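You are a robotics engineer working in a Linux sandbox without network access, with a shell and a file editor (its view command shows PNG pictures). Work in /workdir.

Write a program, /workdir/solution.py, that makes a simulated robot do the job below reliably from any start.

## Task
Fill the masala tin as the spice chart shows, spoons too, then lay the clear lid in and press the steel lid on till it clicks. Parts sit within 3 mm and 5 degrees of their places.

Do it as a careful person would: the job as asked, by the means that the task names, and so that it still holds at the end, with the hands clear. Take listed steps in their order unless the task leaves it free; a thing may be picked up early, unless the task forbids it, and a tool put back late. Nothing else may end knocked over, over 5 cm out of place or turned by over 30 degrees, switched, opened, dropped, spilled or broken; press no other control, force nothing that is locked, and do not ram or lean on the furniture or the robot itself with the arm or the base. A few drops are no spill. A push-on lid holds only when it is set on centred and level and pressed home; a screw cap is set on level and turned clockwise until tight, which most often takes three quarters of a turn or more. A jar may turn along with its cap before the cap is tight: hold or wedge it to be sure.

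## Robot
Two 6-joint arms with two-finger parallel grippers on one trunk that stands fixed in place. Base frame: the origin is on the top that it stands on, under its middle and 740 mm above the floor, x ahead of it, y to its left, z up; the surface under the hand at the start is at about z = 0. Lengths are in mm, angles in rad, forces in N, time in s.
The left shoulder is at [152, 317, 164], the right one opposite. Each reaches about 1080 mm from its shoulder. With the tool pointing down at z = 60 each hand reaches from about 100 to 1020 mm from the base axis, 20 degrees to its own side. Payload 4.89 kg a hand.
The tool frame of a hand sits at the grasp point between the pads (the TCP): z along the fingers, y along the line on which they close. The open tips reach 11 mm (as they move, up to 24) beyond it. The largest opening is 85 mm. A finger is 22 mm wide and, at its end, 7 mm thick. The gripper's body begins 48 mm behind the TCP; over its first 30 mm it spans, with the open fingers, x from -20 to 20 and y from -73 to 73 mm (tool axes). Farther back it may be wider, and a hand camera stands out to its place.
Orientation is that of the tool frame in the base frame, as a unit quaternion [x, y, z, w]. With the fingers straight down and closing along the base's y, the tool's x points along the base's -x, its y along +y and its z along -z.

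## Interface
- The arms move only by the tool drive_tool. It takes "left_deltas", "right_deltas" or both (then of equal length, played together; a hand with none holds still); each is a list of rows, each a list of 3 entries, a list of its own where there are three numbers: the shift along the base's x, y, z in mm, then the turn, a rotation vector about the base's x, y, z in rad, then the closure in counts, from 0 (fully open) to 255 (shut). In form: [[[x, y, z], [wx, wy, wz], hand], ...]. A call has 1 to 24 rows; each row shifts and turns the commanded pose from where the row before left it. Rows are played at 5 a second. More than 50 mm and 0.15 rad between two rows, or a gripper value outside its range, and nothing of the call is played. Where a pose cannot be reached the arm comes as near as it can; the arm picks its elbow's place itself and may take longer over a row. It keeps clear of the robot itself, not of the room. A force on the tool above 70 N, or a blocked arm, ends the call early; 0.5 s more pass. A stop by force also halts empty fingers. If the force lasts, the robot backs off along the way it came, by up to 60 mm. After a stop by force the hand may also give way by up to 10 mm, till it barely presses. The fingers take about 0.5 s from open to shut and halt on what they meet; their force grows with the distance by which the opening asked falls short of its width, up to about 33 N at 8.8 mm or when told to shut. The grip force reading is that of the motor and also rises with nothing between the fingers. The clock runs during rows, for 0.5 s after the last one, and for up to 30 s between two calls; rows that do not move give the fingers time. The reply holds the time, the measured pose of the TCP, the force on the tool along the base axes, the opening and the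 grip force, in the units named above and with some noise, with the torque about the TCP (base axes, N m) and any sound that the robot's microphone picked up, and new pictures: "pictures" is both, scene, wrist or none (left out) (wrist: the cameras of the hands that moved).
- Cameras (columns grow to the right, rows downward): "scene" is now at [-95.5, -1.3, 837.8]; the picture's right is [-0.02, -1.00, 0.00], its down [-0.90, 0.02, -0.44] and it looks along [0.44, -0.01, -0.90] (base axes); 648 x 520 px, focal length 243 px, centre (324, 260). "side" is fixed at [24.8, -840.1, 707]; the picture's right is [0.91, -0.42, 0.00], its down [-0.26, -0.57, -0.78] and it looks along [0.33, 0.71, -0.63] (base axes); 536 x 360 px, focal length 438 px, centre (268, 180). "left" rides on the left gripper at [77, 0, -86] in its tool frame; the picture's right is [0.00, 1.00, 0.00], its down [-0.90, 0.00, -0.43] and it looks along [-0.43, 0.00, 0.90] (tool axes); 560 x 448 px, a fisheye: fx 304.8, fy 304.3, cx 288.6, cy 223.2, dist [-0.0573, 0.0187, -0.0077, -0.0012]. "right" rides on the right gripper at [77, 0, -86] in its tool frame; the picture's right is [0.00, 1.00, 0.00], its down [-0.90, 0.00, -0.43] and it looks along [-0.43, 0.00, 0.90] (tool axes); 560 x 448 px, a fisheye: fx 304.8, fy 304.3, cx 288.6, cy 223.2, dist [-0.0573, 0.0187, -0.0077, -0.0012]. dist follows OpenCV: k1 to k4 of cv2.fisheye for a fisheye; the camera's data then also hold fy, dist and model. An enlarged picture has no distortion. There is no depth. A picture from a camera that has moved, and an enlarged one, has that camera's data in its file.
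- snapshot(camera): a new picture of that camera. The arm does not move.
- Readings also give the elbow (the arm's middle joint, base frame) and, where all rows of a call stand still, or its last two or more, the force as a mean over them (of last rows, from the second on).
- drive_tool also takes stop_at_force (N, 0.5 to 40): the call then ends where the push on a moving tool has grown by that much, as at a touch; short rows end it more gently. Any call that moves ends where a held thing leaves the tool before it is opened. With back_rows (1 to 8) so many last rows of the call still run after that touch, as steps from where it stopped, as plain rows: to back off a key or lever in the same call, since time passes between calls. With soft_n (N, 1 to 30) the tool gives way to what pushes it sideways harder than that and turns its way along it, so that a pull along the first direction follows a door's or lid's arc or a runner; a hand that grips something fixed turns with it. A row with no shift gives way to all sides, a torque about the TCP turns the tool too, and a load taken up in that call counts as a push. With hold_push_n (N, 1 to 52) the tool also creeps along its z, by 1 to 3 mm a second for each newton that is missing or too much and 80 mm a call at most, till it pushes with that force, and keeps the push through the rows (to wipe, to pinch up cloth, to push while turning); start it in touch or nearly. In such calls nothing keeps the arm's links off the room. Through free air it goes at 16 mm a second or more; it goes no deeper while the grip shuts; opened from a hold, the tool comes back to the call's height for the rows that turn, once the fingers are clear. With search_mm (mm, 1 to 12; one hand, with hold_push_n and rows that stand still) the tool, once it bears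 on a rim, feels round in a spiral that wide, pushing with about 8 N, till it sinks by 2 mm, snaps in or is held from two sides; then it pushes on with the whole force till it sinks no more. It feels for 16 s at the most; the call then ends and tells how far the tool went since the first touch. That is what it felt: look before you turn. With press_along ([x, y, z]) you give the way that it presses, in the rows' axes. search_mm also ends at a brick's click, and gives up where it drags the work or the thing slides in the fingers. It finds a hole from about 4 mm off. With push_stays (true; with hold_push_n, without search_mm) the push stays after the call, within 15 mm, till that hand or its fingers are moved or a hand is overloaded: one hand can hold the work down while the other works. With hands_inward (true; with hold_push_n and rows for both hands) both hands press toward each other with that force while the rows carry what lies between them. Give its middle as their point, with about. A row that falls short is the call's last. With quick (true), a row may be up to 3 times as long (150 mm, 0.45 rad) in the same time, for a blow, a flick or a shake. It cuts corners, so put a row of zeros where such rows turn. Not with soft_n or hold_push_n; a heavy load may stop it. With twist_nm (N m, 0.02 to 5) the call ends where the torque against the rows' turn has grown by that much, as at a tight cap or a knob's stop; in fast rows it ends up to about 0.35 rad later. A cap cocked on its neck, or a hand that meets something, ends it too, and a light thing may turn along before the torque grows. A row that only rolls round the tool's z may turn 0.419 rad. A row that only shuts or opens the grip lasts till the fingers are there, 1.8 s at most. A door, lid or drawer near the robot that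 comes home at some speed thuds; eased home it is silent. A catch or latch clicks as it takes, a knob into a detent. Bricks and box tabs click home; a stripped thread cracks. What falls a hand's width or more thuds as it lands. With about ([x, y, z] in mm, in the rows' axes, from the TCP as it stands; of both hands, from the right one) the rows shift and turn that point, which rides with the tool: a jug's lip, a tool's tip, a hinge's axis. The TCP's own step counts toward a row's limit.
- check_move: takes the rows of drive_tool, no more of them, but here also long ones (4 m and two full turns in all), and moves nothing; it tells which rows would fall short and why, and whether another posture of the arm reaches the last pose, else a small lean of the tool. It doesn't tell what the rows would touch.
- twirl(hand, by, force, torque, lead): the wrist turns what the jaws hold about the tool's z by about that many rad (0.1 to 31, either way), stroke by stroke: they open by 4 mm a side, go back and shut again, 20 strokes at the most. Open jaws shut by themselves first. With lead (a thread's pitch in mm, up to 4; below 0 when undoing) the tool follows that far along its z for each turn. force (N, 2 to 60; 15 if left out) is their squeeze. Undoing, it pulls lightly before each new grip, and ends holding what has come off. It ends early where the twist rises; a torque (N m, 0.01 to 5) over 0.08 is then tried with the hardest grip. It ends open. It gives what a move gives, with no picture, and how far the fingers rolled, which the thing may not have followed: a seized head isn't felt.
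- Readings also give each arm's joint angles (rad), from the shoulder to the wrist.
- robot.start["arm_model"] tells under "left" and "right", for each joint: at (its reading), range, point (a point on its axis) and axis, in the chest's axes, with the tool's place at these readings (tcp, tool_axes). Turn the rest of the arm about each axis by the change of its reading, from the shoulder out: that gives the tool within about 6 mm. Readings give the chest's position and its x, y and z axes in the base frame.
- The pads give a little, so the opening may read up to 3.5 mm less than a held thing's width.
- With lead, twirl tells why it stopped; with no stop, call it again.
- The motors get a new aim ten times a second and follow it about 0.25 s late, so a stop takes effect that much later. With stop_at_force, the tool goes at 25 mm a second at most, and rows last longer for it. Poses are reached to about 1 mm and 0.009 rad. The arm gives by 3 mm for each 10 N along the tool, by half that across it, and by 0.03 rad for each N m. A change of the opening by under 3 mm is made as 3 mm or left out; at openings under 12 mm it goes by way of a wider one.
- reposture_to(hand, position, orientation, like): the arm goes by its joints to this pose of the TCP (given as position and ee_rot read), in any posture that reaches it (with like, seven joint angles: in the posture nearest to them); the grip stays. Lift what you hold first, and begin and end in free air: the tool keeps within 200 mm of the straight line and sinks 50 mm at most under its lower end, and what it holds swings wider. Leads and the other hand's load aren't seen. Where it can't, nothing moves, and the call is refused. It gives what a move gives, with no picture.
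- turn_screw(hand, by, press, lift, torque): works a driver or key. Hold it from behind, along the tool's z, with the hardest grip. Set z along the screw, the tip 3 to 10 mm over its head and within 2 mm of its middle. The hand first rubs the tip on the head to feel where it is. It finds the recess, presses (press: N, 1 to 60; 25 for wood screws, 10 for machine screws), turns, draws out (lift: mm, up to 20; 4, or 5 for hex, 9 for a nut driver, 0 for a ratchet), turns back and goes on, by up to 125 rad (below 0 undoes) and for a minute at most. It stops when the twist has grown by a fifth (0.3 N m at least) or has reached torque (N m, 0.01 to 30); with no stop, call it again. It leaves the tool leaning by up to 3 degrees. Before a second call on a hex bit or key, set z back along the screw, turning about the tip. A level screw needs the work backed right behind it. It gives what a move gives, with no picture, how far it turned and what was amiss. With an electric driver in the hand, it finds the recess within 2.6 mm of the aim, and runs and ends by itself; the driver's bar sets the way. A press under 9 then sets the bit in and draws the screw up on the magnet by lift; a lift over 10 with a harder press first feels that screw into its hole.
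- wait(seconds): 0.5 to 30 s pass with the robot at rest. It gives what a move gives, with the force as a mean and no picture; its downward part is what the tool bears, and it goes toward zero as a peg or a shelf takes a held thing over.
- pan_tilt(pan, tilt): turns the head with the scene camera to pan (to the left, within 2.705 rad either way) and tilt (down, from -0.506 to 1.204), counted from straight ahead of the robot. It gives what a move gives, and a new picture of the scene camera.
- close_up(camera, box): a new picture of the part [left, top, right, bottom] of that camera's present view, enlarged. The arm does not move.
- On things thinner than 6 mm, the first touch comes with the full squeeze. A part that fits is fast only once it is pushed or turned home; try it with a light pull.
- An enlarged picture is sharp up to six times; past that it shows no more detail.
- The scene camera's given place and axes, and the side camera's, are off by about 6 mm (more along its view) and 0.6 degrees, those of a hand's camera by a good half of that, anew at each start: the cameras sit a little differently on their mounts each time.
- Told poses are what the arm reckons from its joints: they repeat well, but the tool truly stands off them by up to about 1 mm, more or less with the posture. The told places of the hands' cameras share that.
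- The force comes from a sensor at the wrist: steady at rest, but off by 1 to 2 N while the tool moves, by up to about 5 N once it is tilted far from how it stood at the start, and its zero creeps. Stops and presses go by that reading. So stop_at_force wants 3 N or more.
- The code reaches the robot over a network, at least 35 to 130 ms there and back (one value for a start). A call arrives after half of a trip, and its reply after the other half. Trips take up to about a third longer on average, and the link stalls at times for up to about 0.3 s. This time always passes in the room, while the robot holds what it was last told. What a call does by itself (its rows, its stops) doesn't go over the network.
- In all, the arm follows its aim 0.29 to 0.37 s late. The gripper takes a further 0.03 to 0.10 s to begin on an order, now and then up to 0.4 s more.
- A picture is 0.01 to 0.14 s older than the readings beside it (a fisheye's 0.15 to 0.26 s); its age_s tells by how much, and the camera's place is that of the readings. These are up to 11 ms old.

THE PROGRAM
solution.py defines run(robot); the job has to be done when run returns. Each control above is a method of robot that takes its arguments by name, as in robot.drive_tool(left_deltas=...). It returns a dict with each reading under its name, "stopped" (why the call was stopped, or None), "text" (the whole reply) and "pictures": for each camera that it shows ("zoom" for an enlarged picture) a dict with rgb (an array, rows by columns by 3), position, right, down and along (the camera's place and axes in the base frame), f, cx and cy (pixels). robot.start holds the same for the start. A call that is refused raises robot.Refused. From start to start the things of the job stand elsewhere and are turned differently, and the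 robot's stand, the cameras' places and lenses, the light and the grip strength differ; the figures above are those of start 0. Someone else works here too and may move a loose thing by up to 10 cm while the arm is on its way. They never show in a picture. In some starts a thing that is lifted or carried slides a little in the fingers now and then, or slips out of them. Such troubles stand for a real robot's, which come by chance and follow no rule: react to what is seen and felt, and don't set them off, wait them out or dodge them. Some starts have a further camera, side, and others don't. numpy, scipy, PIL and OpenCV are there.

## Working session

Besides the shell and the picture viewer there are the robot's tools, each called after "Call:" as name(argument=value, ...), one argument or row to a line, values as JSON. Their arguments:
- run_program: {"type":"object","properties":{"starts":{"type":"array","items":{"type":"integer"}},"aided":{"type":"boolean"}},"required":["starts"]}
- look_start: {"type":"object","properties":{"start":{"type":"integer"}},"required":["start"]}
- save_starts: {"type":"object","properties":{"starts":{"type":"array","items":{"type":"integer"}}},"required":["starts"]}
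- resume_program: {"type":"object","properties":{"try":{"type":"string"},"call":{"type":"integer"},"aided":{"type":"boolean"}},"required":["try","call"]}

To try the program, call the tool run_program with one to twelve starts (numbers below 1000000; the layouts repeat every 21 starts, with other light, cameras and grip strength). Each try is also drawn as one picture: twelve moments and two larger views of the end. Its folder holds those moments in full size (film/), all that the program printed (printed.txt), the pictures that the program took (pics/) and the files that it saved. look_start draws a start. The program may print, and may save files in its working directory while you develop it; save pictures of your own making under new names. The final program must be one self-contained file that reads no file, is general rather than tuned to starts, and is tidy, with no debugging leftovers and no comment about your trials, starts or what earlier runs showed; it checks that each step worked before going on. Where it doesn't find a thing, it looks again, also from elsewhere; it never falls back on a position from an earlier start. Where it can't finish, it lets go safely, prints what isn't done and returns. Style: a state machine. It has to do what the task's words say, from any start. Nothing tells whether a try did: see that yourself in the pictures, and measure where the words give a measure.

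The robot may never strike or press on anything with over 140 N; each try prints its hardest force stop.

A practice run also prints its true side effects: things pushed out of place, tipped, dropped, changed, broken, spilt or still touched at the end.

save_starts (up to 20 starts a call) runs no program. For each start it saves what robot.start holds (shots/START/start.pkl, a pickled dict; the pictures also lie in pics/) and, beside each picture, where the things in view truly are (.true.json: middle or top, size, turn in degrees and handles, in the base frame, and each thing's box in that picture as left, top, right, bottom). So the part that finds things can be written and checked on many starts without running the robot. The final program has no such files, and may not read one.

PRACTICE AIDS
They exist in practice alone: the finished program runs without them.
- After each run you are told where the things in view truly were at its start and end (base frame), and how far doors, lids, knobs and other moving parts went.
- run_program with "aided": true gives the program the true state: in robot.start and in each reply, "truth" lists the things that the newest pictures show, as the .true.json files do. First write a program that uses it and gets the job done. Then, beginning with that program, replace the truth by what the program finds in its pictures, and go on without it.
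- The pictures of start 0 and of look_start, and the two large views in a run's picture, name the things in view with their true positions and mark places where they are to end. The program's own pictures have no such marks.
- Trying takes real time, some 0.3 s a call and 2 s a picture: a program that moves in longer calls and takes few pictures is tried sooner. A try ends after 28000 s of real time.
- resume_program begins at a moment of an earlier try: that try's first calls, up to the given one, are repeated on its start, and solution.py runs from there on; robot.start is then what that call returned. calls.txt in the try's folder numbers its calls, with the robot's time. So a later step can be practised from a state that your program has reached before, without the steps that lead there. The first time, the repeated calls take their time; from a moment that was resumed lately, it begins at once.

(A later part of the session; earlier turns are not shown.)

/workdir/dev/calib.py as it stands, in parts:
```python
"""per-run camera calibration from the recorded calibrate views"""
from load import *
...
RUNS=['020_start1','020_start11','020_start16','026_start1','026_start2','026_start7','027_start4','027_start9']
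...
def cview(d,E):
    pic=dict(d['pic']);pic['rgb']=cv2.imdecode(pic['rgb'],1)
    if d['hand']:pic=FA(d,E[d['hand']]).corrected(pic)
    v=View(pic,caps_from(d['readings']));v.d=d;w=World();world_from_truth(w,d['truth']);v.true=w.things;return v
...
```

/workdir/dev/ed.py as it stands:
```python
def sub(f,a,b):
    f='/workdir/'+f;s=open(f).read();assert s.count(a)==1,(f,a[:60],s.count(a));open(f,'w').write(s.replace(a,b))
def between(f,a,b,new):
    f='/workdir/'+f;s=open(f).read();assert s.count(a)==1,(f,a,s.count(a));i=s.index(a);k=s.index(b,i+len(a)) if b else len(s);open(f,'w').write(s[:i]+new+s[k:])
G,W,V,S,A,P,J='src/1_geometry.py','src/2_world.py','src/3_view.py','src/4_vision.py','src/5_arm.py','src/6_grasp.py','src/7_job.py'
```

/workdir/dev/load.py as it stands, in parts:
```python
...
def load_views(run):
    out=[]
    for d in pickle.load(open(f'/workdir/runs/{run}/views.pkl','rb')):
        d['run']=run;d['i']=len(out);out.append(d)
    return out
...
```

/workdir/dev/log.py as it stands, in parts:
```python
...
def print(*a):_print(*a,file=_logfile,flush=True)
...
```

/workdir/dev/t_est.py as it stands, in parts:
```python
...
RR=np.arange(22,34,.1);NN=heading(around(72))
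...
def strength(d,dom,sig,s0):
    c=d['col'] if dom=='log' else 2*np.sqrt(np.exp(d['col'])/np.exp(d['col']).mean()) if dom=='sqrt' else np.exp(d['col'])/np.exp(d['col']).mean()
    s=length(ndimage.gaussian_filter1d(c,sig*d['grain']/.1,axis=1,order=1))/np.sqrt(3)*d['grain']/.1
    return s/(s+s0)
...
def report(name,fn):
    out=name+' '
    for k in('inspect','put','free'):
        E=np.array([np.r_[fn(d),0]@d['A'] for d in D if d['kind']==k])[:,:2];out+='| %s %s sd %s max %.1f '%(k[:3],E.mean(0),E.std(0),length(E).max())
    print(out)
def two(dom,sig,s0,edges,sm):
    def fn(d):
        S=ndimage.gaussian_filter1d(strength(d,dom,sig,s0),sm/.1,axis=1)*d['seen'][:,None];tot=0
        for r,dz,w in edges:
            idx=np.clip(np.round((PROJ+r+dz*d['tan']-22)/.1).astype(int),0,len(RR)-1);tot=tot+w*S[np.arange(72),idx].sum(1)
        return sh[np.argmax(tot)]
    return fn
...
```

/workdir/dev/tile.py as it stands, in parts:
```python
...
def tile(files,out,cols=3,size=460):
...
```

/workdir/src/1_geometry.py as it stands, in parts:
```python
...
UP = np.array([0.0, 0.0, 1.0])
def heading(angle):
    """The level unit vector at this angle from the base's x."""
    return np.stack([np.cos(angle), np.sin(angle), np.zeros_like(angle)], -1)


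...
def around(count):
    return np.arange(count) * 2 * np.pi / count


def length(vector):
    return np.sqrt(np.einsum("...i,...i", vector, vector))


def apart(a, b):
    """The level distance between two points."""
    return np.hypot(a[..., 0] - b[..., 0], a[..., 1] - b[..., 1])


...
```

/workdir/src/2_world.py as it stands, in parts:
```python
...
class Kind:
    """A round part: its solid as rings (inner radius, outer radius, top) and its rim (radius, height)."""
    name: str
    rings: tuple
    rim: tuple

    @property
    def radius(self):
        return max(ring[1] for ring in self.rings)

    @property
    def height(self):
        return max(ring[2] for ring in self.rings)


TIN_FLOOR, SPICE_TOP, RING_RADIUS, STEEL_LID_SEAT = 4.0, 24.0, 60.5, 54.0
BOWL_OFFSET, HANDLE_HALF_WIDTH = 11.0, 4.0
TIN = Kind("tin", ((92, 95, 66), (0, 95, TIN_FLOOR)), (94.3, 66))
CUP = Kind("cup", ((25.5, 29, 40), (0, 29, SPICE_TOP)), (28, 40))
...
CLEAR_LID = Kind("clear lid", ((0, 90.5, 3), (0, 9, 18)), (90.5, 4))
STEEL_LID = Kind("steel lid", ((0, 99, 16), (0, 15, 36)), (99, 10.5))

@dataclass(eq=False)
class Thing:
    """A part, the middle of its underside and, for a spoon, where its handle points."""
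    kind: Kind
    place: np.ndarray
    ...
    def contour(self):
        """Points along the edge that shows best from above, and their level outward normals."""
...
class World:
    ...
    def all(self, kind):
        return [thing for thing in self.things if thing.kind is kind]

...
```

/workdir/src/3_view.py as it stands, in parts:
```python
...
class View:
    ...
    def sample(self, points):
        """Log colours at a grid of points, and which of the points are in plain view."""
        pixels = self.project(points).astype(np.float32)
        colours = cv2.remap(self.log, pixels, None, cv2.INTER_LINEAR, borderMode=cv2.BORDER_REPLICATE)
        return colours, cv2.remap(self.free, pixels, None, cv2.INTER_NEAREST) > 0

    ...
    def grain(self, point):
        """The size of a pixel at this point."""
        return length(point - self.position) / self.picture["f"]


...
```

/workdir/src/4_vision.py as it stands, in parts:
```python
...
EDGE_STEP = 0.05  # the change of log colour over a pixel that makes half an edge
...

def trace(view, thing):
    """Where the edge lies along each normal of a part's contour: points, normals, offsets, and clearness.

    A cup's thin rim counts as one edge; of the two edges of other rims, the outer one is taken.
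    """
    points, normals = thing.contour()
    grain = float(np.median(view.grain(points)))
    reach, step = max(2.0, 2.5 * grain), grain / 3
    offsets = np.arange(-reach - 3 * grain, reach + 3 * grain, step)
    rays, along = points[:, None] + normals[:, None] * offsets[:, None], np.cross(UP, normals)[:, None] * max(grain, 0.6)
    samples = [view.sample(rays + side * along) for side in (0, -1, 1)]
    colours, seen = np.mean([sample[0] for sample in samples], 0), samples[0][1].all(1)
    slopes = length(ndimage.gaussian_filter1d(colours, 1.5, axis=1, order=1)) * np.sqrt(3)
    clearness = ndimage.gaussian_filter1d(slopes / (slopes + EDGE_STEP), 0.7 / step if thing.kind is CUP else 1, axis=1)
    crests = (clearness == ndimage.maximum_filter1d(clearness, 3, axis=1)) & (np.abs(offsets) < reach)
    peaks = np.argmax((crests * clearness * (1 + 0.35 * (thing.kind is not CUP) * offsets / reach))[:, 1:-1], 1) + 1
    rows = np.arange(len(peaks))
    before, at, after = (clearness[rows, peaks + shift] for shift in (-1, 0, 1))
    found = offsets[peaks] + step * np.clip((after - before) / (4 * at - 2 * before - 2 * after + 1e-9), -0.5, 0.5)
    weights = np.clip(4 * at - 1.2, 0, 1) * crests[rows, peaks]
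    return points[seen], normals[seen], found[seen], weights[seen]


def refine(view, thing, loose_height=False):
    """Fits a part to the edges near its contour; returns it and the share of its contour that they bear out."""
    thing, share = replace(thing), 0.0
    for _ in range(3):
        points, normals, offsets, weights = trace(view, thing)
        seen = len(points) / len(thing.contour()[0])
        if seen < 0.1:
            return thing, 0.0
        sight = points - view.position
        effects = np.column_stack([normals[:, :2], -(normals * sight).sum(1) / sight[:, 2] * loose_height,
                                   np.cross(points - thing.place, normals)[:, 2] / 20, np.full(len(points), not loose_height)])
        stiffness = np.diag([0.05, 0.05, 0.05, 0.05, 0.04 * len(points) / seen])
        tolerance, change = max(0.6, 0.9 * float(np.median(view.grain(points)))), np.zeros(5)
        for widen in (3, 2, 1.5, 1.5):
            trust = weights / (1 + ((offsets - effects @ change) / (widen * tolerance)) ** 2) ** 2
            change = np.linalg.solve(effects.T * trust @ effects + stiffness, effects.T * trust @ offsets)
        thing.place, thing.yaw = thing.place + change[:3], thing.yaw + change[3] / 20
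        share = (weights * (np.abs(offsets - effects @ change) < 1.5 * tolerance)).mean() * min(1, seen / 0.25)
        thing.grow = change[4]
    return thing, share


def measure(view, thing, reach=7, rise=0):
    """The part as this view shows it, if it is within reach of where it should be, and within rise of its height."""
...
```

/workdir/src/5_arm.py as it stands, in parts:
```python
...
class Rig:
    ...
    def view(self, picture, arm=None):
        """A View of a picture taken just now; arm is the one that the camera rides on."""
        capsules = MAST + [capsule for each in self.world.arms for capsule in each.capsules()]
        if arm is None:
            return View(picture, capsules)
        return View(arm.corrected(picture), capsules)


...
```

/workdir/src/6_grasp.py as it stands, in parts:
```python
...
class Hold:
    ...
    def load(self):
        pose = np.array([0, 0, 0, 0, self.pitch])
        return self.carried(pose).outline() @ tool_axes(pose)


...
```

```bash
cd /workdir && cat dev/t_est.py dev/t_cups.py dev/showv.py dev/resume.py; ls shots | head -50; ls shots/0 shots/0/pics; ls runs
```

```text
from calib import *
import itertools
np.set_printoptions(suppress=True,precision=2,linewidth=200)
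CAL=pickle.load(open('cal.pkl','rb'))
RR=np.arange(22,34,.1);NN=heading(around(72))
if not os.path.exists('prof.pkl'):
    D=[]
    for r in RUNS:
        for d in load_views(r):
            if d['state'] not in('inspect','put','grasp','approach') or 'lid' in d['step']:continue
            v=cview(d,CAL[r]);tcp=np.array(d['readings'][d['hand']+'_position']);A=FA(d,0).axes
            if d['state']=='inspect':
                tin=[t for t in v.true if t.kind is TIN][0];e0=measure(v,tin).place-tin.place;cups=[replace(t,place=t.place+e0) for t in v.true if t.kind is CUP and t.place[2]>0]
            else:
                cups=[t for t in v.true if t.kind is CUP and apart(t.place,tcp)<8 and abs(t.place[2]+44-tcp[2])<32 and str(t)==d['step']]
                if d['state']=='put':
                    for t in cups:t.place-=((t.place-tcp)@A[:,1])*A[:,1];t.place[2]=d['held'][1][2]
            for t in cups:
                P=t.place+40*UP+NN[:,None]*RR[:,None];g=float(v.grain(t.place+40*UP));T=np.cross(UP,NN)[:,None]*max(g,.6)
                s=[v.sample(P+k*T) for k in(0,-1,1)];sight=(t.place+40*UP+28*NN-v.position);tan=-(NN*sight).sum(1)/sight[:,2]
                D.append(dict(kind=d['state'] if d['state'] in('inspect','put') else 'free',col=np.mean([x[0] for x in s],0),seen=s[0][1][:,30:90].all(1),grain=g,tan=tan,A=A,spice=t.spice,run=r))
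    pickle.dump(D,open('prof.pkl','wb'))
D=pickle.load(open('prof.pkl','rb'))
def strength(d,dom,sig,s0):
    c=d['col'] if dom=='log' else 2*np.sqrt(np.exp(d['col'])/np.exp(d['col']).mean()) if dom=='sqrt' else np.exp(d['col'])/np.exp(d['col']).mean()
    s=length(ndimage.gaussian_filter1d(c,sig*d['grain']/.1,axis=1,order=1))/np.sqrt(3)*d['grain']/.1
    return s/(s+s0)
sh=np.array(list(itertools.product(np.arange(-2.5,2.51,.1),repeat=2)));PROJ=sh@NN[:,:2].T
def report(name,fn):
    out=name+' '
    for k in('inspect','put','free'):
        E=np.array([np.r_[fn(d),0]@d['A'] for d in D if d['kind']==k])[:,:2];out+='| %s %s sd %s max %.1f '%(k[:3],E.mean(0),E.std(0),length(E).max())
    print(out)
def two(dom,sig,s0,edges,sm):
    def fn(d):
        S=ndimage.gaussian_filter1d(strength(d,dom,sig,s0),sm/.1,axis=1)*d['seen'][:,None];tot=0
        for r,dz,w in edges:
            idx=np.clip(np.round((PROJ+r+dz*d['tan']-22)/.1).astype(int),0,len(RR)-1);tot=tot+w*S[np.arange(72),idx].sum(1)
        return sh[np.argmax(tot)]
    return fn
if __name__=='__main__':
    # mean strength profile by viewing slope
    T=np.concatenate([d['tan'][d['seen']] for d in D if d['kind']!='free']);S=np.concatenate([strength(d,'sqrt',.4,.05)[d['seen']] for d in D if d['kind']!='free'])
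    im=np.vstack([np.tile(S[(T>=a)&(T<a+.1)].mean(0),(4,1)) for a in np.arange(-.7,.9,.1)]);im=cv2.resize((im/im.max()*255).astype(np.uint8),None,fx=6,fy=6,interpolation=0);im=cv2.applyColorMap(im,cv2.COLORMAP_JET);im[:,::60]=0;cv2.imwrite('/workdir/v/show.png',im)
    for dom in('log','sqrt','lin'):
        for e in([(28.7,0,1)],[(26.8,0,1),(28.7,0,1)],[(26.8,-.7,1),(28.7,0,1)],[(26.5,-1,.6),(28.7,0,1)]):report(f'{dom} {e}',two(dom,.5,.05,e,.3))
from calib import *
import collections
np.set_printoptions(suppress=True,precision=2,linewidth=200)
CAL=pickle.load(open('cal.pkl','rb'));rows=[];names=[]
for r in RUNS:
    for d in load_views(r):
        if d['state']!='inspect' or 'lid' in d['step']:continue
        v=cview(d,CAL[r]);tin=[t for t in v.true if t.kind is TIN][0];e0=measure(v,tin).place-tin.place;A=FA(d,0).axes
        for t in v.true:
            if t.kind is CUP and t.place[2]>0:
                f=measure(v,t);e=f.place-t.place-e0;s=t.place+40*UP-v.position;s=s/-s[2];u=s*[1,1,0];n=length(u);u/=n
                rows.append([e@u,np.cross(u,e)[2],n,f.grow,e@A[:,0],e@A[:,1],RUNS.index(r)]);names.append(t.spice)
a=np.array(rows);names=np.array(names)
for lo,hi in((0,.25),(.25,.45),(.45,.6),(.6,1)):
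    m=(a[:,2]>=lo)&(a[:,2]<hi);print('tan',lo,m.sum(),'radial/tangential/tan/grow/toolx/tooly',a[m,:6].mean(0),'sd',a[m,:6].std(0))
for s in sorted(set(names)):m=names==s;print('%-10s'%s,a[m,:6].mean(0),'sd',a[m,:6].std(0))
for i,r in enumerate(RUNS):m=a[:,6]==i;print(r,a[m,:6].mean(0),'sd',a[m,:6].std(0))
import pickle,sys,cv2,numpy as np
sys.path.insert(0,'dev')
V=pickle.load(open(sys.argv[1]+'/views.pkl','rb'))
ims=[]
for i in map(int,sys.argv[2:]):
    im=cv2.imdecode(V[i]['pic']['rgb'],1)[...,::-1].copy();im=cv2.resize(im,(560,448)) if im.shape[:2]!=(448,560) else im
    cv2.putText(im,f"{i} {V[i]['state']}",(5,18),0,0.6,(0,0,255),2);ims.append(im)
while len(ims)%3 and len(ims)>3:ims.append(ims[0]*0)
cv2.imwrite('v/show.png',np.vstack([np.hstack(ims[k:k+3]) for k in range(0,len(ims),3)]))
"""resume.py RUN [CALL]: lists the resumable moments, or appends that moment's state to solution.py"""
import pickle,sys
D=pickle.load(open(f'/workdir/runs/{sys.argv[1]}/dumps.pkl','rb'))
if len(sys.argv)<3:print([(pickle.loads(d)['call'],pickle.loads(d)['step']) for d in D])
else:open('/workdir/solution.py','a').write('\nRESUME=%r\n'%[d for d in D if pickle.loads(d)['call']==int(sys.argv[2])][-1])
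0
1
10
11
12
13
14
15
16
17
18
19
2
20
21
22
23
24
25
26
27
28
29
3
30
31
32
33
34
35
36
37
38
39
4
5
6
7
8
9
shots/0:
pics
start.pkl

shots/0/pics:
000_left.json
000_left.png
000_left.true.json
000_right.json
000_right.png
000_right.true.json
000_scene.json
000_scene.png
000_scene.true.json
000_side.json
000_side.png
000_side.true.json
003_start5
004_start5
005_start5
006_start0
007_start3
008_start0
009_start0
010_start0
010_start105
010_start21
010_start42
010_start63
010_start84
011_start0
011_start105
011_start126
011_start147
011_start168
011_start189
011_start210
011_start231
011_start252
011_start273
012_start0
013_start0
014_start0
015_start0
016_start0
017_start0
018_start0
019_start0
020_start1
020_start11
020_start16
021_start0
022_start0
023_start0
024_start0
025_start0
026_start1
026_start2
026_start7
027_start4
027_start9
```

```bash
cd /workdir/dev && cat > t_est2.py <<'E'
from t_est import *
def pern(dom,sig,s0,edges,sm):
    def fn(d):
        S=ndimage.gaussian_filter1d(strength(d,dom,sig,s0),sm/.1,axis=1);o=np.arange(-2.5,2.5,.1);tot=0
        for r,dz,w in edges:
            idx=np.clip(np.round((o[:,None]+r+dz*d['tan']-22)/.1).astype(int),0,len(RR)-1);tot=tot+w*S[np.arange(72),idx]
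        off=o[tot.argmax(0)];wt=d['seen']*np.clip(2*tot.max(0)-1.2,0,1);X=NN[:,:2];c=np.zeros(2);tol=max(.6,.9*d['grain'])
        for wd in(3,2,1.5,1.5):
            t=wt/(1+((off-X@c)/(wd*tol))**2)**2;c=np.linalg.solve(X.T*t@X+.05*np.eye(2),X.T*t@off)
        return c
    return fn
for dom in('log','sqrt'):
  for e in([(27.2,-1.9,1),(28.6,0,1)],[(27.0,-1.5,1),(28.6,0,1)],[(26.8,-.7,1),(28.7,0,1)],[(26.8,-1.9,1),(28.7,0,1)],[(26.8,0,1),(28.7,0,1)],[(27,-1.9,1),(28.8,-1,1)]):
    report(f'G {dom} {e}',two(dom,.5,.05,e,.3));report(f'P {dom} {e}',pern(dom,.5,.05,e,.3))
E
python3 t_est2.py
```

```text
G log [(27.2, -1.9, 1), (28.6, 0, 1)] | ins [ 0.16 -0.09] sd [0.58 0.46] max 1.9 | put [-0.31  0.01] sd [0.73 0.5 ] max 2.6 | fre [-0.35  0.06] sd [0.73 0.55] max 2.6 
P log [(27.2, -1.9, 1), (28.6, 0, 1)] | ins [ 0.15 -0.07] sd [0.52 0.46] max 1.8 | put [-0.2  -0.07] sd [0.72 0.58] max 2.8 | fre [-0.3   0.07] sd [0.74 0.55] max 2.5 
G log [(27.0, -1.5, 1), (28.6, 0, 1)] | ins [ 0.24 -0.09] sd [0.57 0.45] max 2.0 | put [-0.09  0.05] sd [0.79 0.53] max 2.5 | fre [-0.15  0.06] sd [0.76 0.56] max 2.3 
P log [(27.0, -1.5, 1), (28.6, 0, 1)] | ins [ 0.23 -0.07] sd [0.51 0.45] max 1.7 | put [0.04 0.02] sd [0.73 0.52] max 2.3 | fre [-0.12  0.08] sd [0.75 0.56] max 2.3 
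G log [(26.8, -0.7, 1), (28.7, 0, 1)] | ins [ 0.43 -0.08] sd [0.53 0.45] max 2.1 | put [0.47 0.05] sd [0.83 0.52] max 2.5 | fre [0.34 0.04] sd [0.82 0.55] max 2.2 
P log [(26.8, -0.7, 1), (28.7, 0, 1)] | ins [ 0.42 -0.06] sd [0.49 0.44] max 1.8 | put [0.5  0.03] sd [0.73 0.45] max 2.2 | fre [0.3  0.05] sd [0.8  0.55] max 2.1 
G log [(26.8, -1.9, 1), (28.7, 0, 1)] | ins [ 0.2 -0.1] sd [0.61 0.47] max 2.3 | put [-0.06  0.11] sd [0.75 0.59] max 2.6 | fre [-0.18  0.08] sd [0.78 0.55] max 2.3 
P log [(26.8, -1.9, 1), (28.7, 0, 1)] | ins [ 0.18 -0.07] sd [0.55 0.45] max 1.9 | put [0.04 0.1 ] sd [0.7  0.56] max 2.1 | fre [-0.13  0.11] sd [0.75 0.55] max 2.3 
G log [(26.8, 0, 1), (28.7, 0, 1)] | ins [ 0.57 -0.07] sd [0.53 0.46] max 2.2 | put [0.76 0.05] sd [0.81 0.5 ] max 2.3 | fre [0.62 0.03] sd [0.8  0.56] max 2.3 
P log [(26.8, 0, 1), (28.7, 0, 1)] | ins [ 0.54 -0.05] sd [0.51 0.46] max 2.1 | put [0.78 0.06] sd [0.75 0.49] max 2.4 | fre [0.59 0.05] sd [0.8  0.56] max 2.3 
G log [(27, -1.9, 1), (28.8, -1, 1)] | ins [-0.04 -0.1 ] sd [0.6  0.49] max 2.3 | put [-0.57  0.11] sd [0.81 0.54] max 3.1 | fre [-0.61  0.07] sd [0.85 0.55] max 2.8 
P log [(27, -1.9, 1), (28.8, -1, 1)] | ins [-0.04 -0.08] sd [0.55 0.48] max 2.2 | put [-0.3   0.05] sd [0.67 0.49] max 2.4 | fre [-0.51  0.1 ] sd [0.77 0.56] max 2.4 
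G sqrt [(27.2, -1.9, 1), (28.6, 0, 1)] | ins [ 0.19 -0.09] sd [0.57 0.45] max 1.9 | put [-0.27  0.01] sd [0.73 0.48] max 2.6 | fre [-0.3   0.05] sd [0.72 0.55] max 2.5 
P sqrt [(27.2, -1.9, 1), (28.6, 0, 1)] | ins [ 0.19 -0.07] sd [0.51 0.45] max 1.7 | put [-0.17 -0.04] sd [0.71 0.55] max 2.6 | fre [-0.26  0.06] sd [0.74 0.55] max 2.4 
G sqrt [(27.0, -1.5, 1), (28.6, 0, 1)] | ins [ 0.27 -0.09] sd [0.55 0.44] max 2.0 | put [-0.02  0.05] sd [0.73 0.51] max 2.5 | fre [-0.09  0.04] sd [0.76 0.55] max 2.3 
P sqrt [(27.0, -1.5, 1), (28.6, 0, 1)] | ins [ 0.26 -0.07] sd [0.51 0.44] max 1.6 | put [0.1  0.01] sd [0.71 0.49] max 2.2 | fre [-0.05  0.06] sd [0.73 0.55] max 2.2 
G sqrt [(26.8, -0.7, 1), (28.7, 0, 1)] | ins [ 0.46 -0.07] sd [0.52 0.44] max 2.0 | put [0.49 0.04] sd [0.82 0.5 ] max 2.3 | fre [0.39 0.02] sd [0.81 0.54] max 2.2 
P sqrt [(26.8, -0.7, 1), (28.7, 0, 1)] | ins [ 0.44 -0.07] sd [0.49 0.45] max 1.9 | put [0.51 0.02] sd [0.72 0.42] max 2.2 | fre [0.34 0.03] sd [0.78 0.54] max 2.1 
G sqrt [(26.8, -1.9, 1), (28.7, 0, 1)] | ins [ 0.23 -0.09] sd [0.59 0.46] max 2.3 | put [0.05 0.04] sd [0.7  0.53] max 2.0 | fre [-0.1   0.06] sd [0.77 0.55] max 2.3 
P sqrt [(26.8, -1.9, 1), (28.7, 0, 1)] | ins [ 0.2  -0.08] sd [0.54 0.44] max 1.9 | put [0.13 0.08] sd [0.68 0.5 ] max 2.1 | fre [-0.05  0.08] sd [0.73 0.53] max 2.1 
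G sqrt [(26.8, 0, 1), (28.7, 0, 1)] | ins [ 0.6  -0.07] sd [0.53 0.47] max 2.2 | put [0.75 0.03] sd [0.8 0.5] max 2.4 | fre [0.64 0.02] sd [0.79 0.54] max 2.4 
P sqrt [(26.8, 0, 1), (28.7, 0, 1)] | ins [ 0.58 -0.06] sd [0.5  0.47] max 2.2 | put [0.78 0.03] sd [0.75 0.46] max 2.4 | fre [0.6  0.03] sd [0.8  0.55] max 2.3 
G sqrt [(27, -1.9, 1), (28.8, -1, 1)] | ins [-0.01 -0.1 ] sd [0.57 0.47] max 2.2 | put [-0.51  0.1 ] sd [0.81 0.49] max 3.1 | fre [-0.55  0.05] sd [0.86 0.55] max 2.6 
P sqrt [(27, -1.9, 1), (28.8, -1, 1)] | ins [-0.01 -0.08] sd [0.53 0.46] max 2.1 | put [-0.25  0.04] sd [0.66 0.41] max 2.3 | fre [-0.44  0.07] sd [0.75 0.55] max 2.3 
```

```bash
cd /workdir/dev && cat > t_prof.py <<'E'
from calib import *
import collections
CAL=pickle.load(open('cal.pkl','rb'));NN=heading(around(120));D=collections.defaultdict(list)
SPEC={TIN:[(94,66)],CLEAR_LID:[(90.5,4),(9,18)],STEEL_LID:[(99,10.5),(15,36)]}
for r in RUNS:
    for d in load_views(r):
        if d['state'] not in('inspect','put','grasp','approach','calibrate'):continue
        v=None;tcp=np.array(d['readings'][d['hand']+'_position'])
        want=TIN if d['state'] in('calibrate','inspect') and 'lid' not in d['step'] else CLEAR_LID if 'clear' in d['step'] else STEEL_LID if 'steel' in d['step'] else None
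        if want is None:continue
        v=cview(d,CAL[r])
        for t in v.true:
            if t.kind is want and apart(t.place,tcp)<40:
                if want is TIN:t=measure(v,t)
                for R,H in SPEC[want]:
                    RR=R+np.arange(-8,8,.1);P=t.place+H*UP+NN[:,None]*RR[:,None];g=float(v.grain(t.place+H*UP));T=np.cross(UP,NN)[:,None]*max(g,.6)
                    s=[v.sample(P+k*T) for k in(0,-1,1)];sight=(t.place+H*UP+R*NN-v.position);tan=-(NN*sight).sum(1)/sight[:,2]
                    c=np.mean([x[0] for x in s],0);st=length(ndimage.gaussian_filter1d(c,.4*g/.1,axis=1,order=1))/np.sqrt(3)*g/.1;st=st/(st+.05);ok=s[0][1][:,40:120].all(1)
                    D[want.name,R].append((tan[ok],st[ok]))
ims=[]
for k,L in D.items():
    T=np.concatenate([l[0] for l in L]);S=np.concatenate([l[1] for l in L])
    im=np.vstack([np.tile(S[(T>=a)&(T<a+.1)].mean(0) if ((T>=a)&(T<a+.1)).any() else np.zeros(160),(3,1)) for a in np.arange(-1,1.6,.1)]);im=cv2.resize((im*255).astype(np.uint8),None,fx=3,fy=4,interpolation=0);im=cv2.applyColorMap(im,cv2.COLORMAP_JET);im[:,::30]=0;im[:,240]=255;im[120]=255;im[240]=0
    cv2.putText(im,f'{k} n{len(L)}',(5,15),0,.5,(255,255,255),2);ims.append(im)
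ims.append(ims[0]*0)
cv2.imwrite('/workdir/v/show.png',np.vstack([np.hstack(ims[:3]),np.hstack(ims[3:6])]))
E
python3 t_prof.py && echo ok
```

```text
ok
```

View /workdir/v/show.png

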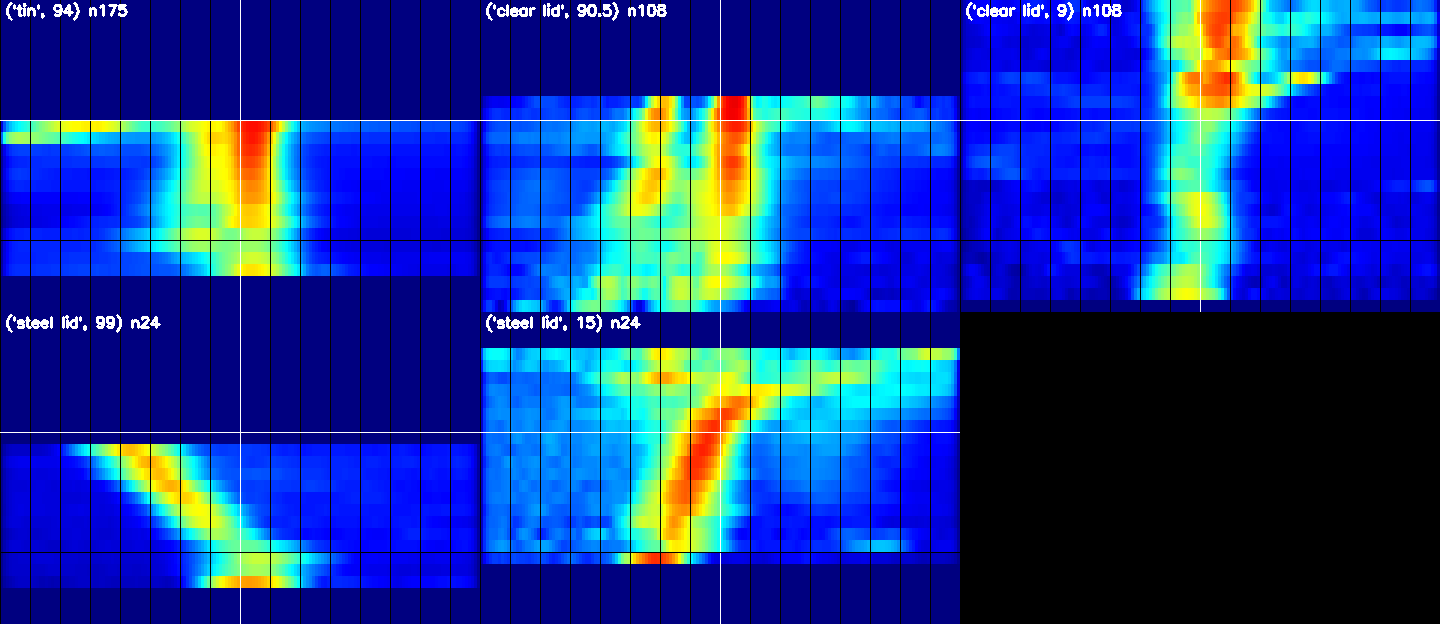

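```bash
cd /workdir/dev && cat > x.py <<'E'
from calib import *
CAL=pickle.load(open('cal.pkl','rb'));ims=[]
for r in ['027_start4','027_start9']:
    for d in load_views(r):
        if 'steel' in d['step'] and d['hand']:
            print(r,d['i'],d['state'],[(t['centre'],t['size'],t['tilt']) for t in d['truth'] if 'lid' in t['name'] or t['name']=='tin'],np.round(d['readings'][d['hand']+'_position']))
            if r=='027_start4':ims.append(cv2.imdecode(d['pic']['rgb'],1)[...,::-1])
while len(ims)%3:ims.append(ims[0]*0)
cv2.imwrite('/workdir/v/show.png',np.vstack([np.hstack(ims[k:k+3]) for k in range(0,min(len(ims),9),3)]))
E
python3 x.py; cat aid.py | head -40
```

```text
027_start4 78 approach [([302.0, -101.0, 53.0], [181.0, 181.0, 18.0], 0), ([272.0, -481.0, 18.0], [198.0, 198.0, 36.0], 0)] [ 283. -486.   76.]
027_start4 79 grasp [([302.0, -101.0, 53.0], [181.0, 181.0, 18.0], 0), ([272.0, -481.0, 18.0], [198.0, 198.0, 36.0], 0)] [ 275. -482.   43.]
027_start4 80 inspect [([302.0, -101.0, 53.0], [181.0, 181.0, 18.0], 0), ([360.0, -429.0, 18.0], [198.0, 198.0, 36.0], 0)] [ 301. -101.  141.]
027_start4 81 approach [([302.0, -101.0, 53.0], [181.0, 181.0, 18.0], 0), ([360.0, -429.0, 18.0], [198.0, 198.0, 36.0], 0)] [ 360. -430.   72.]
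027_start4 82 grasp [([302.0, -101.0, 53.0], [181.0, 181.0, 18.0], 0), ([360.0, -429.0, 18.0], [198.0, 198.0, 36.0], 0)] [ 360. -428.   43.]
027_start4 83 put [([302.0, -101.0, 53.0], [181.0, 181.0, 18.0], 0), ([360.0, -428.0, 33.0], [198.0, 198.0, 36.0], 0)] [ 361. -428.   57.]
027_start4 84 put [([302.0, -101.0, 53.0], [181.0, 181.0, 18.0], 0), ([268.0, -51.0, 95.0], [198.0, 198.0, 36.0], 3)] [268. -51. 121.]
027_start4 85 put [([302.0, -101.0, 53.0], [181.0, 181.0, 18.0], 0), ([301.0, -101.0, 94.0], [198.0, 198.0, 36.0], 3)] [ 301. -101.  120.]
027_start4 86 inspect [([302.0, -101.0, 53.0], [181.0, 181.0, 18.0], 0), ([301.0, -101.0, 73.0], [198.0, 198.0, 36.0], 0)] [ 301. -100.  142.]
027_start4 87 inspect [([302.0, -101.0, 53.0], [181.0, 181.0, 18.0], 0), ([302.0, -101.0, 72.0], [198.0, 198.0, 36.0], 0)] [ 301. -101.  141.]
027_start4 88 inspect [([303.0, -101.0, 53.0], [181.0, 181.0, 18.0], 0), ([302.0, -100.0, 72.0], [198.0, 198.0, 36.0], 0)] [ 302. -102.  140.]
027_start4 89 inspect [([303.0, -100.0, 53.0], [181.0, 181.0, 18.0], 0), ([303.0, -100.0, 72.0], [198.0, 198.0, 36.0], 0)] [ 302. -100.  141.]
027_start4 90 inspect [([303.0, -100.0, 53.0], [181.0, 181.0, 18.0], 0), ([303.0, -100.0, 72.0], [198.0, 198.0, 36.0], 0)] [ 303. -100.  140.]
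027_start9 93 approach [([277.0, 107.0, 53.0], [181.0, 181.0, 18.0], 0), ([154.0, -241.0, 18.0], [198.0, 198.0, 36.0], 0)] [ 157. -229.   75.]
027_start9 94 grasp [([277.0, 107.0, 53.0], [181.0, 181.0, 18.0], 0), ([154.0, -241.0, 18.0], [198.0, 198.0, 36.0], 0)] [ 155. -238.   42.]
027_start9 95 inspect [([277.0, 107.0, 53.0], [181.0, 181.0, 18.0], 0), ([200.0, -150.0, 18.0], [198.0, 198.0, 36.0], 0)] [276. 108. 140.]
027_start9 96 approach [([277.0, 107.0, 53.0], [181.0, 181.0, 18.0], 0), ([200.0, -150.0, 18.0], [198.0, 198.0, 36.0], 0)] [ 199. -150.   72.]
027_start9 97 grasp [([277.0, 107.0, 53.0], [181.0, 181.0, 18.0], 0), ([200.0, -150.0, 18.0], [198.0, 198.0, 36.0], 0)] [ 200. -150.   42.]
027_start9 98 put [([277.0, 107.0, 53.0], [181.0, 181.0, 18.0], 0), ([200.0, -150.0, 32.0], [198.0, 198.0, 36.0], 0)] [ 200. -150.   57.]
027_start9 99 put [([277.0, 107.0, 53.0], [181.0, 181.0, 18.0], 0), ([227.0, 143.0, 97.0], [198.0, 198.0, 36.0], 0)] [227. 143. 122.]
027_start9 100 put [([277.0, 107.0, 53.0], [181.0, 181.0, 18.0], 0), ([275.0, 108.0, 96.0], [198.0, 198.0, 36.0], 0)] [275. 107. 121.]
027_start9 101 inspect [([277.0, 107.0, 53.0], [181.0, 181.0, 18.0], 0), ([277.0, 108.0, 73.0], [198.0, 198.0, 36.0], 0)] [276. 108. 141.]
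027_start9 102 inspect [([277.0, 108.0, 53.0], [181.0, 181.0, 18.0], 0), ([277.0, 108.0, 72.0], [198.0, 198.0, 36.0], 0)] [276. 108. 140.]
027_start9 103 inspect [([277.0, 108.0, 53.0], [181.0, 181.0, 18.0], 0), ([277.0, 109.0, 72.0], [198.0, 198.0, 36.0], 0)] [277. 107. 141.]
027_start9 104 inspect [([278.0, 109.0, 53.0], [181.0, 181.0, 18.0], 0), ([277.0, 109.0, 72.0], [198.0, 198.0, 36.0], 0)] [277. 109. 141.]
027_start9 105 inspect [([278.0, 109.0, 53.0], [181.0, 181.0, 18.0], 0), ([277.0, 110.0, 72.0], [198.0, 198.0, 36.0], 0)] [277. 108. 140.]


# ---- development aid: truth
KINDS={'masala tin':TIN,'clear inner lid':CLEAR_LID,'masala tin lid':STEEL_LID,'spice spoon':SPOON}
def world_from_truth(world,truth):
    world.things,world.boards=[],[]
    for t in truth:
        c=np.array(t['centre'],float);n=t['name']
        if n in('masala tin leaflet','spice chart'):
            yaw=np.radians(t['yaw']+90);world.boards.append(Board(t['size'][0],np.r_[c[:2],0]-92*heading(yaw),yaw))
        elif n in KINDS or n.endswith(' cup'):
            world.things.append(Thing(KINDS.get(n,CUP),np.r_[c[:2],t['foot_top_z'][0]],np.radians(t['yaw']),n[:-4] if n.endswith(' cup') else ''))
```

View /workdir/v/show.png

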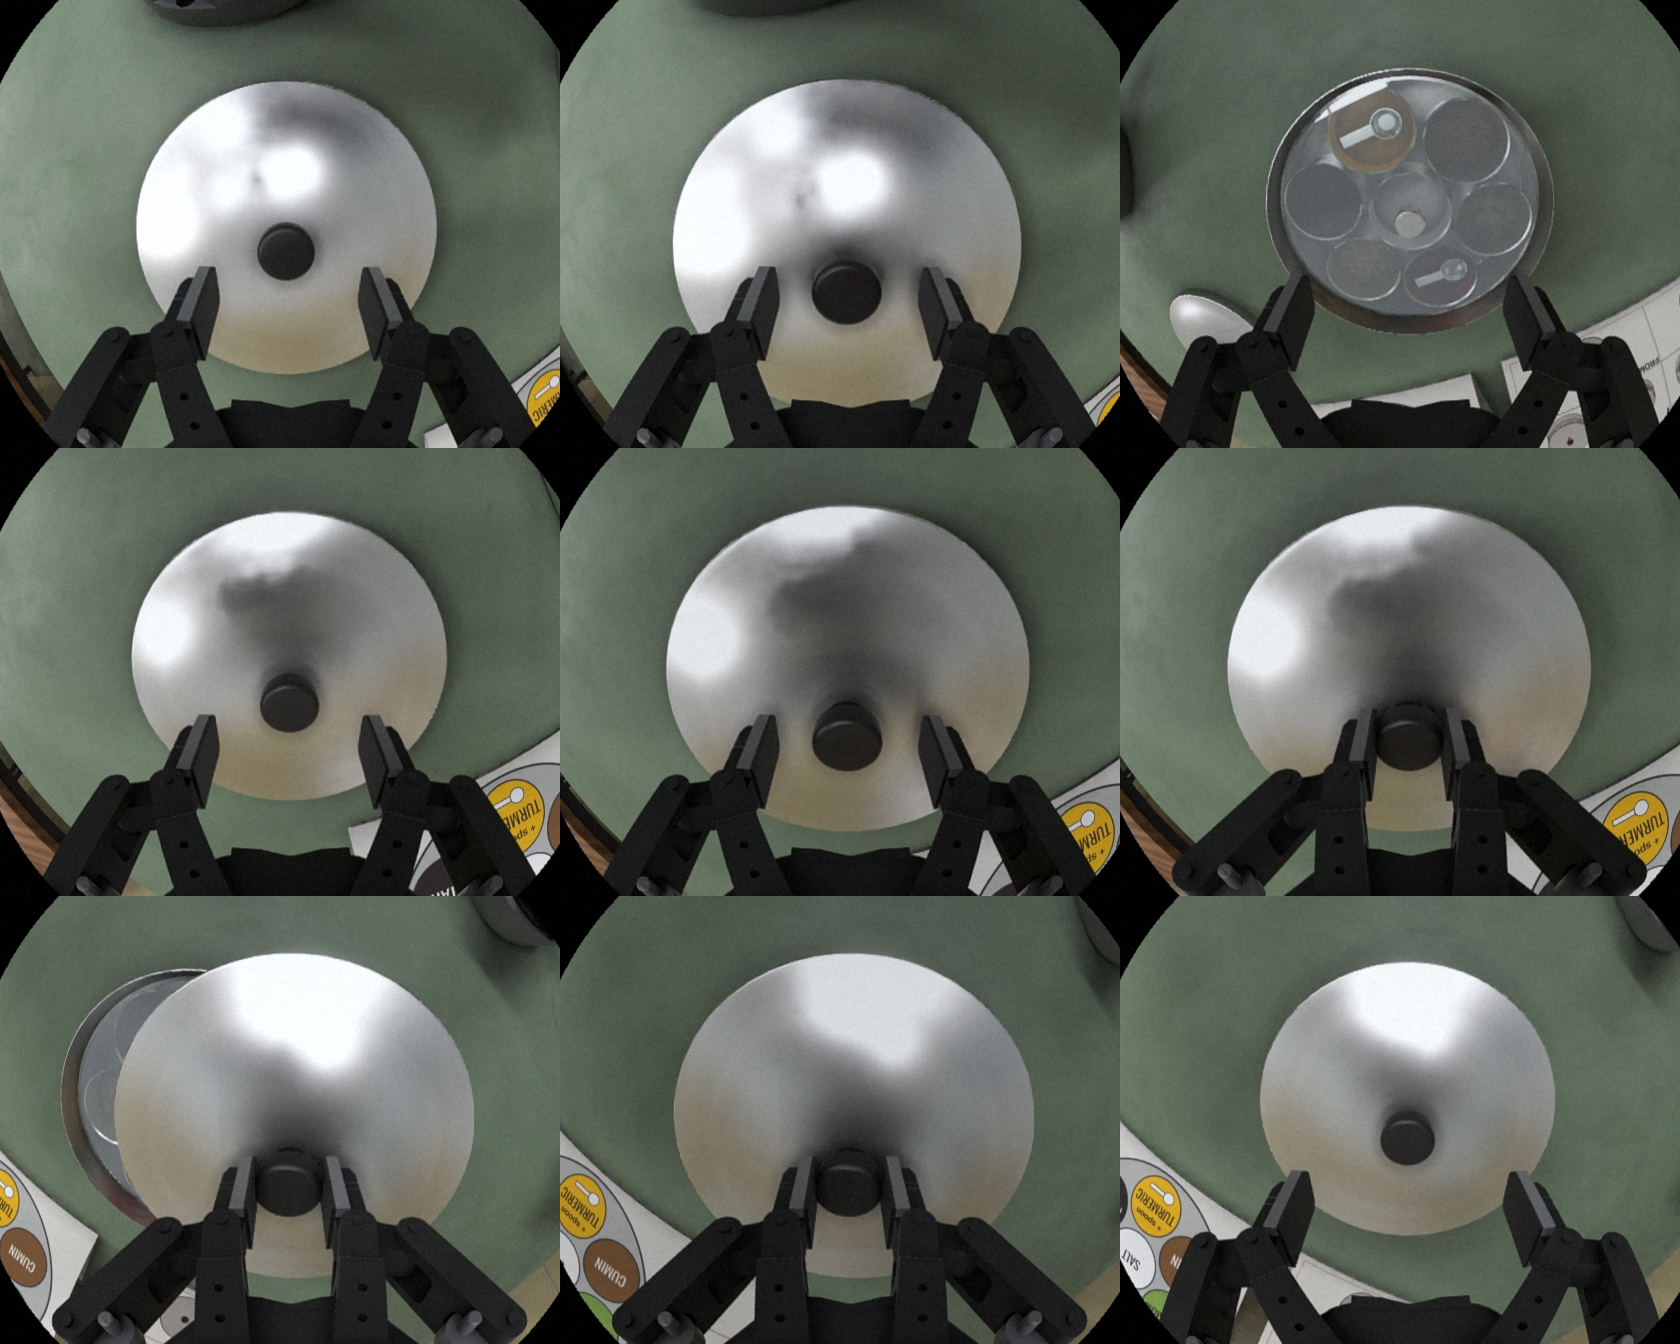

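```bash
cd /workdir/dev && cat > x.py <<'E'
from ed import *
sub(W,'''    """A round part: its solid as rings (inner radius, outer radius, top) and its rim (radius, height)."""
    name: str
    rings: tuple
    rim: tuple
''','''    """A round part: its solid as rings (inner radius, outer radius, top), and how it looks from above.

    rim is the radius and height of its outer edge; lip is how far inside and under that a second edge runs.
    """
    name: str
    rings: tuple
    rim: tuple
    lip: tuple = (0, 0)
''')
between(W,'TIN = Kind(','\n\n@dataclass(eq=False)\nclass Thing','''TIN = Kind("tin", ((92, 95, 66), (0, 95, TIN_FLOOR)), (94.3, 66), (1.1, 0))
CUP = Kind("cup", ((25.5, 29, 40), (0, 29, SPICE_TOP)), (28.6, 40), (1.6, 1.5))
SPOON = Kind("spoon", ((0, 21, 10),), (10, 10))
CLEAR_LID = Kind("clear lid", ((0, 90.5, 3), (0, 9, 18)), (91, 4), (2.4, 0))
STEEL_LID = Kind("steel lid", ((0, 99, 16), (0, 15, 36)), (94.7, 14.8))
''')
between(S,'def trace(','def refine(','''def trace(view, thing):
    """Where the edge lies along each normal of a part's contour: points, normals, offsets, and clearness."""
    points, normals = thing.contour()
    sight, grain = points - view.position, float(np.median(view.grain(points)))
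    reach, step = max(2.0, 2.5 * grain), grain / 3
    offsets = np.arange(-reach - 3 * grain, reach + 3 * grain, step)
    along, clearness = np.cross(UP, normals)[:, None] * max(grain, 0.6), 0
    for inward, lower in ((0, 0), thing.kind.lip):
        rays = points[:, None] + normals[:, None] * (offsets[:, None] - inward) - lower * UP
        colours = np.mean([view.sample(rays + side * along)[0] for side in (-1, 0, 1)], 0)
        slopes = length(ndimage.gaussian_filter1d(colours, 1.5, axis=1, order=1)) * np.sqrt(3)
        clearness += ndimage.gaussian_filter1d(slopes / (slopes + EDGE_STEP), 1, axis=1) / 2
    seen = view.sample(rays)[1].all(1)
    crests = (clearness == ndimage.maximum_filter1d(clearness, 3, axis=1)) & (np.abs(offsets) < reach)
    peaks = np.argmax((crests * clearness * (1 + OUTP * (thing.kind is not CUP) * offsets / reach))[:, 1:-1], 1) + 1
    rows = np.arange(len(peaks))
    before, at, after = (clearness[rows, peaks + shift] for shift in (-1, 0, 1))
    found = offsets[peaks] + step * np.clip((after - before) / (4 * at - 2 * before - 2 * after + 1e-9), -0.5, 0.5)
    weights = np.clip(4 * at - 1.2, 0, 1) * crests[rows, peaks]
    return points[seen], normals[seen], found[seen], weights[seen]


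OUTP = 0.0


''')
E
python3 x.py && python3 calib.py && python3 t_measure.py
```

```text
020_start1 left 5 [-5.3  1.3 -3.2  1.4  1.5 -0.2] mean [0.5 0. ] sd [0.09, 0.15, 0.36] z 0.1 share 0.89
020_start1 right 5 [-2.6 -1.7  8.  -3.6 -0.6  0.4] mean [ 0.8 -0.6] sd [0.2, 0.14, 0.49] z -0.1 share 0.91
020_start11 left 5 [ 1.3 -0.7 -0.7  0.5 -7.  -0.3] mean [ 0.1 -0.3] sd [0.18, 0.18, 0.45] z 0.2 share 0.83
020_start11 right 5 [ 1.6  2.1 -2.9 -2.  -4.7 -0.2] mean [ 0.4 -0.1] sd [0.3, 0.19, 0.67] z 0.2 share 0.87
020_start16 left 5 [ 0.9  0.2  3.  -4.3  2.3  1.2] mean [-0.7 -0.3] sd [0.19, 0.19, 0.54] z 0.1 share 0.86
020_start16 right 5 [  5.8  -1.3  -6.   -2.5 -10.4   0.1] mean [ 0.2 -0.7] sd [0.2, 0.09, 0.76] z 0.0 share 0.81
026_start1 left 5 [-4.7  1.4 -3.   1.1 -0.7 -0.2] mean [0.6 0. ] sd [0.08, 0.13, 0.27] z 0.0 share 0.90
026_start1 right 5 [-2.6 -2.   8.  -5.1 -0.5 -0.1] mean [ 0.8 -0.4] sd [0.07, 0.06, 0.41] z -0.0 share 0.93
026_start2 left 5 [-4.7  0.2  8.9 -6.3  4.2 -0.3] mean [1.2 0.1] sd [0.14, 0.14, 0.65] z 0.2 share 0.80
026_start2 right 5 [ 5.1 -4.6 -5.   0.2 -2.8  1.2] mean [0.2 0.8] sd [0.26, 0.41, 0.65] z -0.0 share 0.90
026_start7 left 5 [ 0.9 -4.5 -3.4 -1.6 -5.4  0.2] mean [ 0.3 -1.9] sd [0.24, 2.87, 0.79] z 0.2 share 0.96
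026_start7 right 5 [-0.2  0.3  8.  -8.3 -2.4 -0.1] mean [ 0.2 -0.2] sd [0.49, 0.61, 1.0] z -0.2 share 0.76
027_start4 left 5 [ 4.5  2.  -0.4  0.7 -2.8 -0.2] mean [0.6 0.3] sd [0.24, 0.17, 0.62] z 0.0 share 0.89
027_start4 right 5 [ 6.3 -0.4 -5.1 -4.7  6.   0.4] mean [1.3 1. ] sd [0.17, 0.22, 0.35] z 0.2 share 0.82
027_start9 left 5 [ 2.6 -0.5 -3.3 -2.6  3.7  0.6] mean [-0.6  0.1] sd [0.05, 0.16, 0.68] z 0.5 share 0.74
027_start9 right 5 [ 3.5  1.2  1.6  4.4  0.1 -0.1] mean [-0.2 -0. ] sd [0.22, 0.15, 0.58] z -0.1 share 0.88
clear lid FALSE          n  26 err [0. 0. 0.] yaw 0.0 share [0.02 0.03 0.36 0.37] score [0.02 0.27] z 0.0 sd 0.0 grow 0.00
clear lid free           n  18 err [0.86 1.28 1.43] yaw 0.0 share [0.93 0.94 1.   1.  ] score [0.69 0.84] z -1.1 sd 0.4 grow -0.56
clear lid held           n   4 err [0.94 1.55 1.62] yaw 0.0 share [0.95 0.96 0.97 0.97] score [0.69 0.81] z -1.3 sd 0.4 grow -0.86
clear lid in inspect     n   4 err [1.28 1.7  1.72] yaw 0.0 share [0.67 0.69 0.81 0.82] score [0.64 0.68] z -1.5 sd 0.4 grow -0.66
cup FALSE                n 668 err [0. 0. 0.] yaw 0.0 share [0.   0.1  0.51 0.76] score [-0.17  0.54] z 0.0 sd 0.0 grow 0.00
cup free                 n 113 err [0.95 2.19 3.05] yaw 0.0 share [0.77 0.81 1.   1.  ] score [0.58 0.84] z -0.2 sd 1.0 grow -0.05
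cup held                 n 108 err [1.08 2.26 2.83] yaw 0.0 share [0.7  0.76 1.   1.  ] score [0.45 0.86] z -0.1 sd 1.4 grow -0.03
cup in inspect           n 447 err [0.84 1.77 9.83] yaw 0.0 share [0.43 0.71 0.97 1.  ] score [0.31 0.86] z -0.4 sd 2.9 grow -0.06
spoon FALSE              n  80 err [0. 0. 0.] yaw 0.0 share [0.   0.   0.65 0.88] score [0.   0.39] z 0.0 sd 0.0 grow 0.00
spoon free               n  33 err [0.7  1.33 1.43] yaw 8.0 share [0.43 0.56 1.   1.  ] score [0.54 0.86] z 0.3 sd 1.9 grow 0.04
spoon held               n  29 err [  3.84 140.01 140.01] yaw 99.0 share [0.   0.   0.94 1.  ] score [0.   0.76] z 0.0 sd 1.9 grow 0.00
spoon in inspect         n  30 err [0.95 1.59 2.  ] yaw 3.2 share [0.77 0.84 1.   1.  ] score [0.76 0.89] z 11.6 sd 3.1 grow 0.80
steel lid FALSE          n  10 err [0. 0. 0.] yaw 0.0 share [0.01 0.01 0.98 0.98] score [-0.01  0.18] z 0.0 sd 0.0 grow 0.00
steel lid held           n   6 err [1.   1.63 1.7 ] yaw 0.0 share [0.6 0.6 1.  1. ] score [0.49 0.8 ] z -0.2 sd 1.0 grow -0.12
steel lid in inspect     n   4 err [0.96 1.22 1.26] yaw 0.0 share [0.98 0.98 1.   1.  ] score [0.76 0.82] z -0.0 sd 0.1 grow -0.01
tin FALSE                n 194 err [0. 0. 0.] yaw 0.0 share [0.02 0.07 0.29 0.99] score [-0.01  0.47] z 0.0 sd 0.0 grow 0.00
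tin calibrate            n  24 err [0.58 1.31 7.63] yaw 0.0 share [0.86 0.87 0.99 1.  ] score [0.54 0.84] z 0.5 sd 0.6 grow 0.18
tin inspect              n  97 err [0.78 1.87 2.49] yaw 0.0 share [0.5  0.65 1.   1.  ] score [0.49 0.82] z -0.9 sd 0.8 grow -0.44
tin put                  n  73 err [0.79 1.74 2.13] yaw 0.0 share [0.54 0.7  0.99 1.  ] score [0.35 0.8 ] z -1.1 sd 1.0 grow -0.31
27
```

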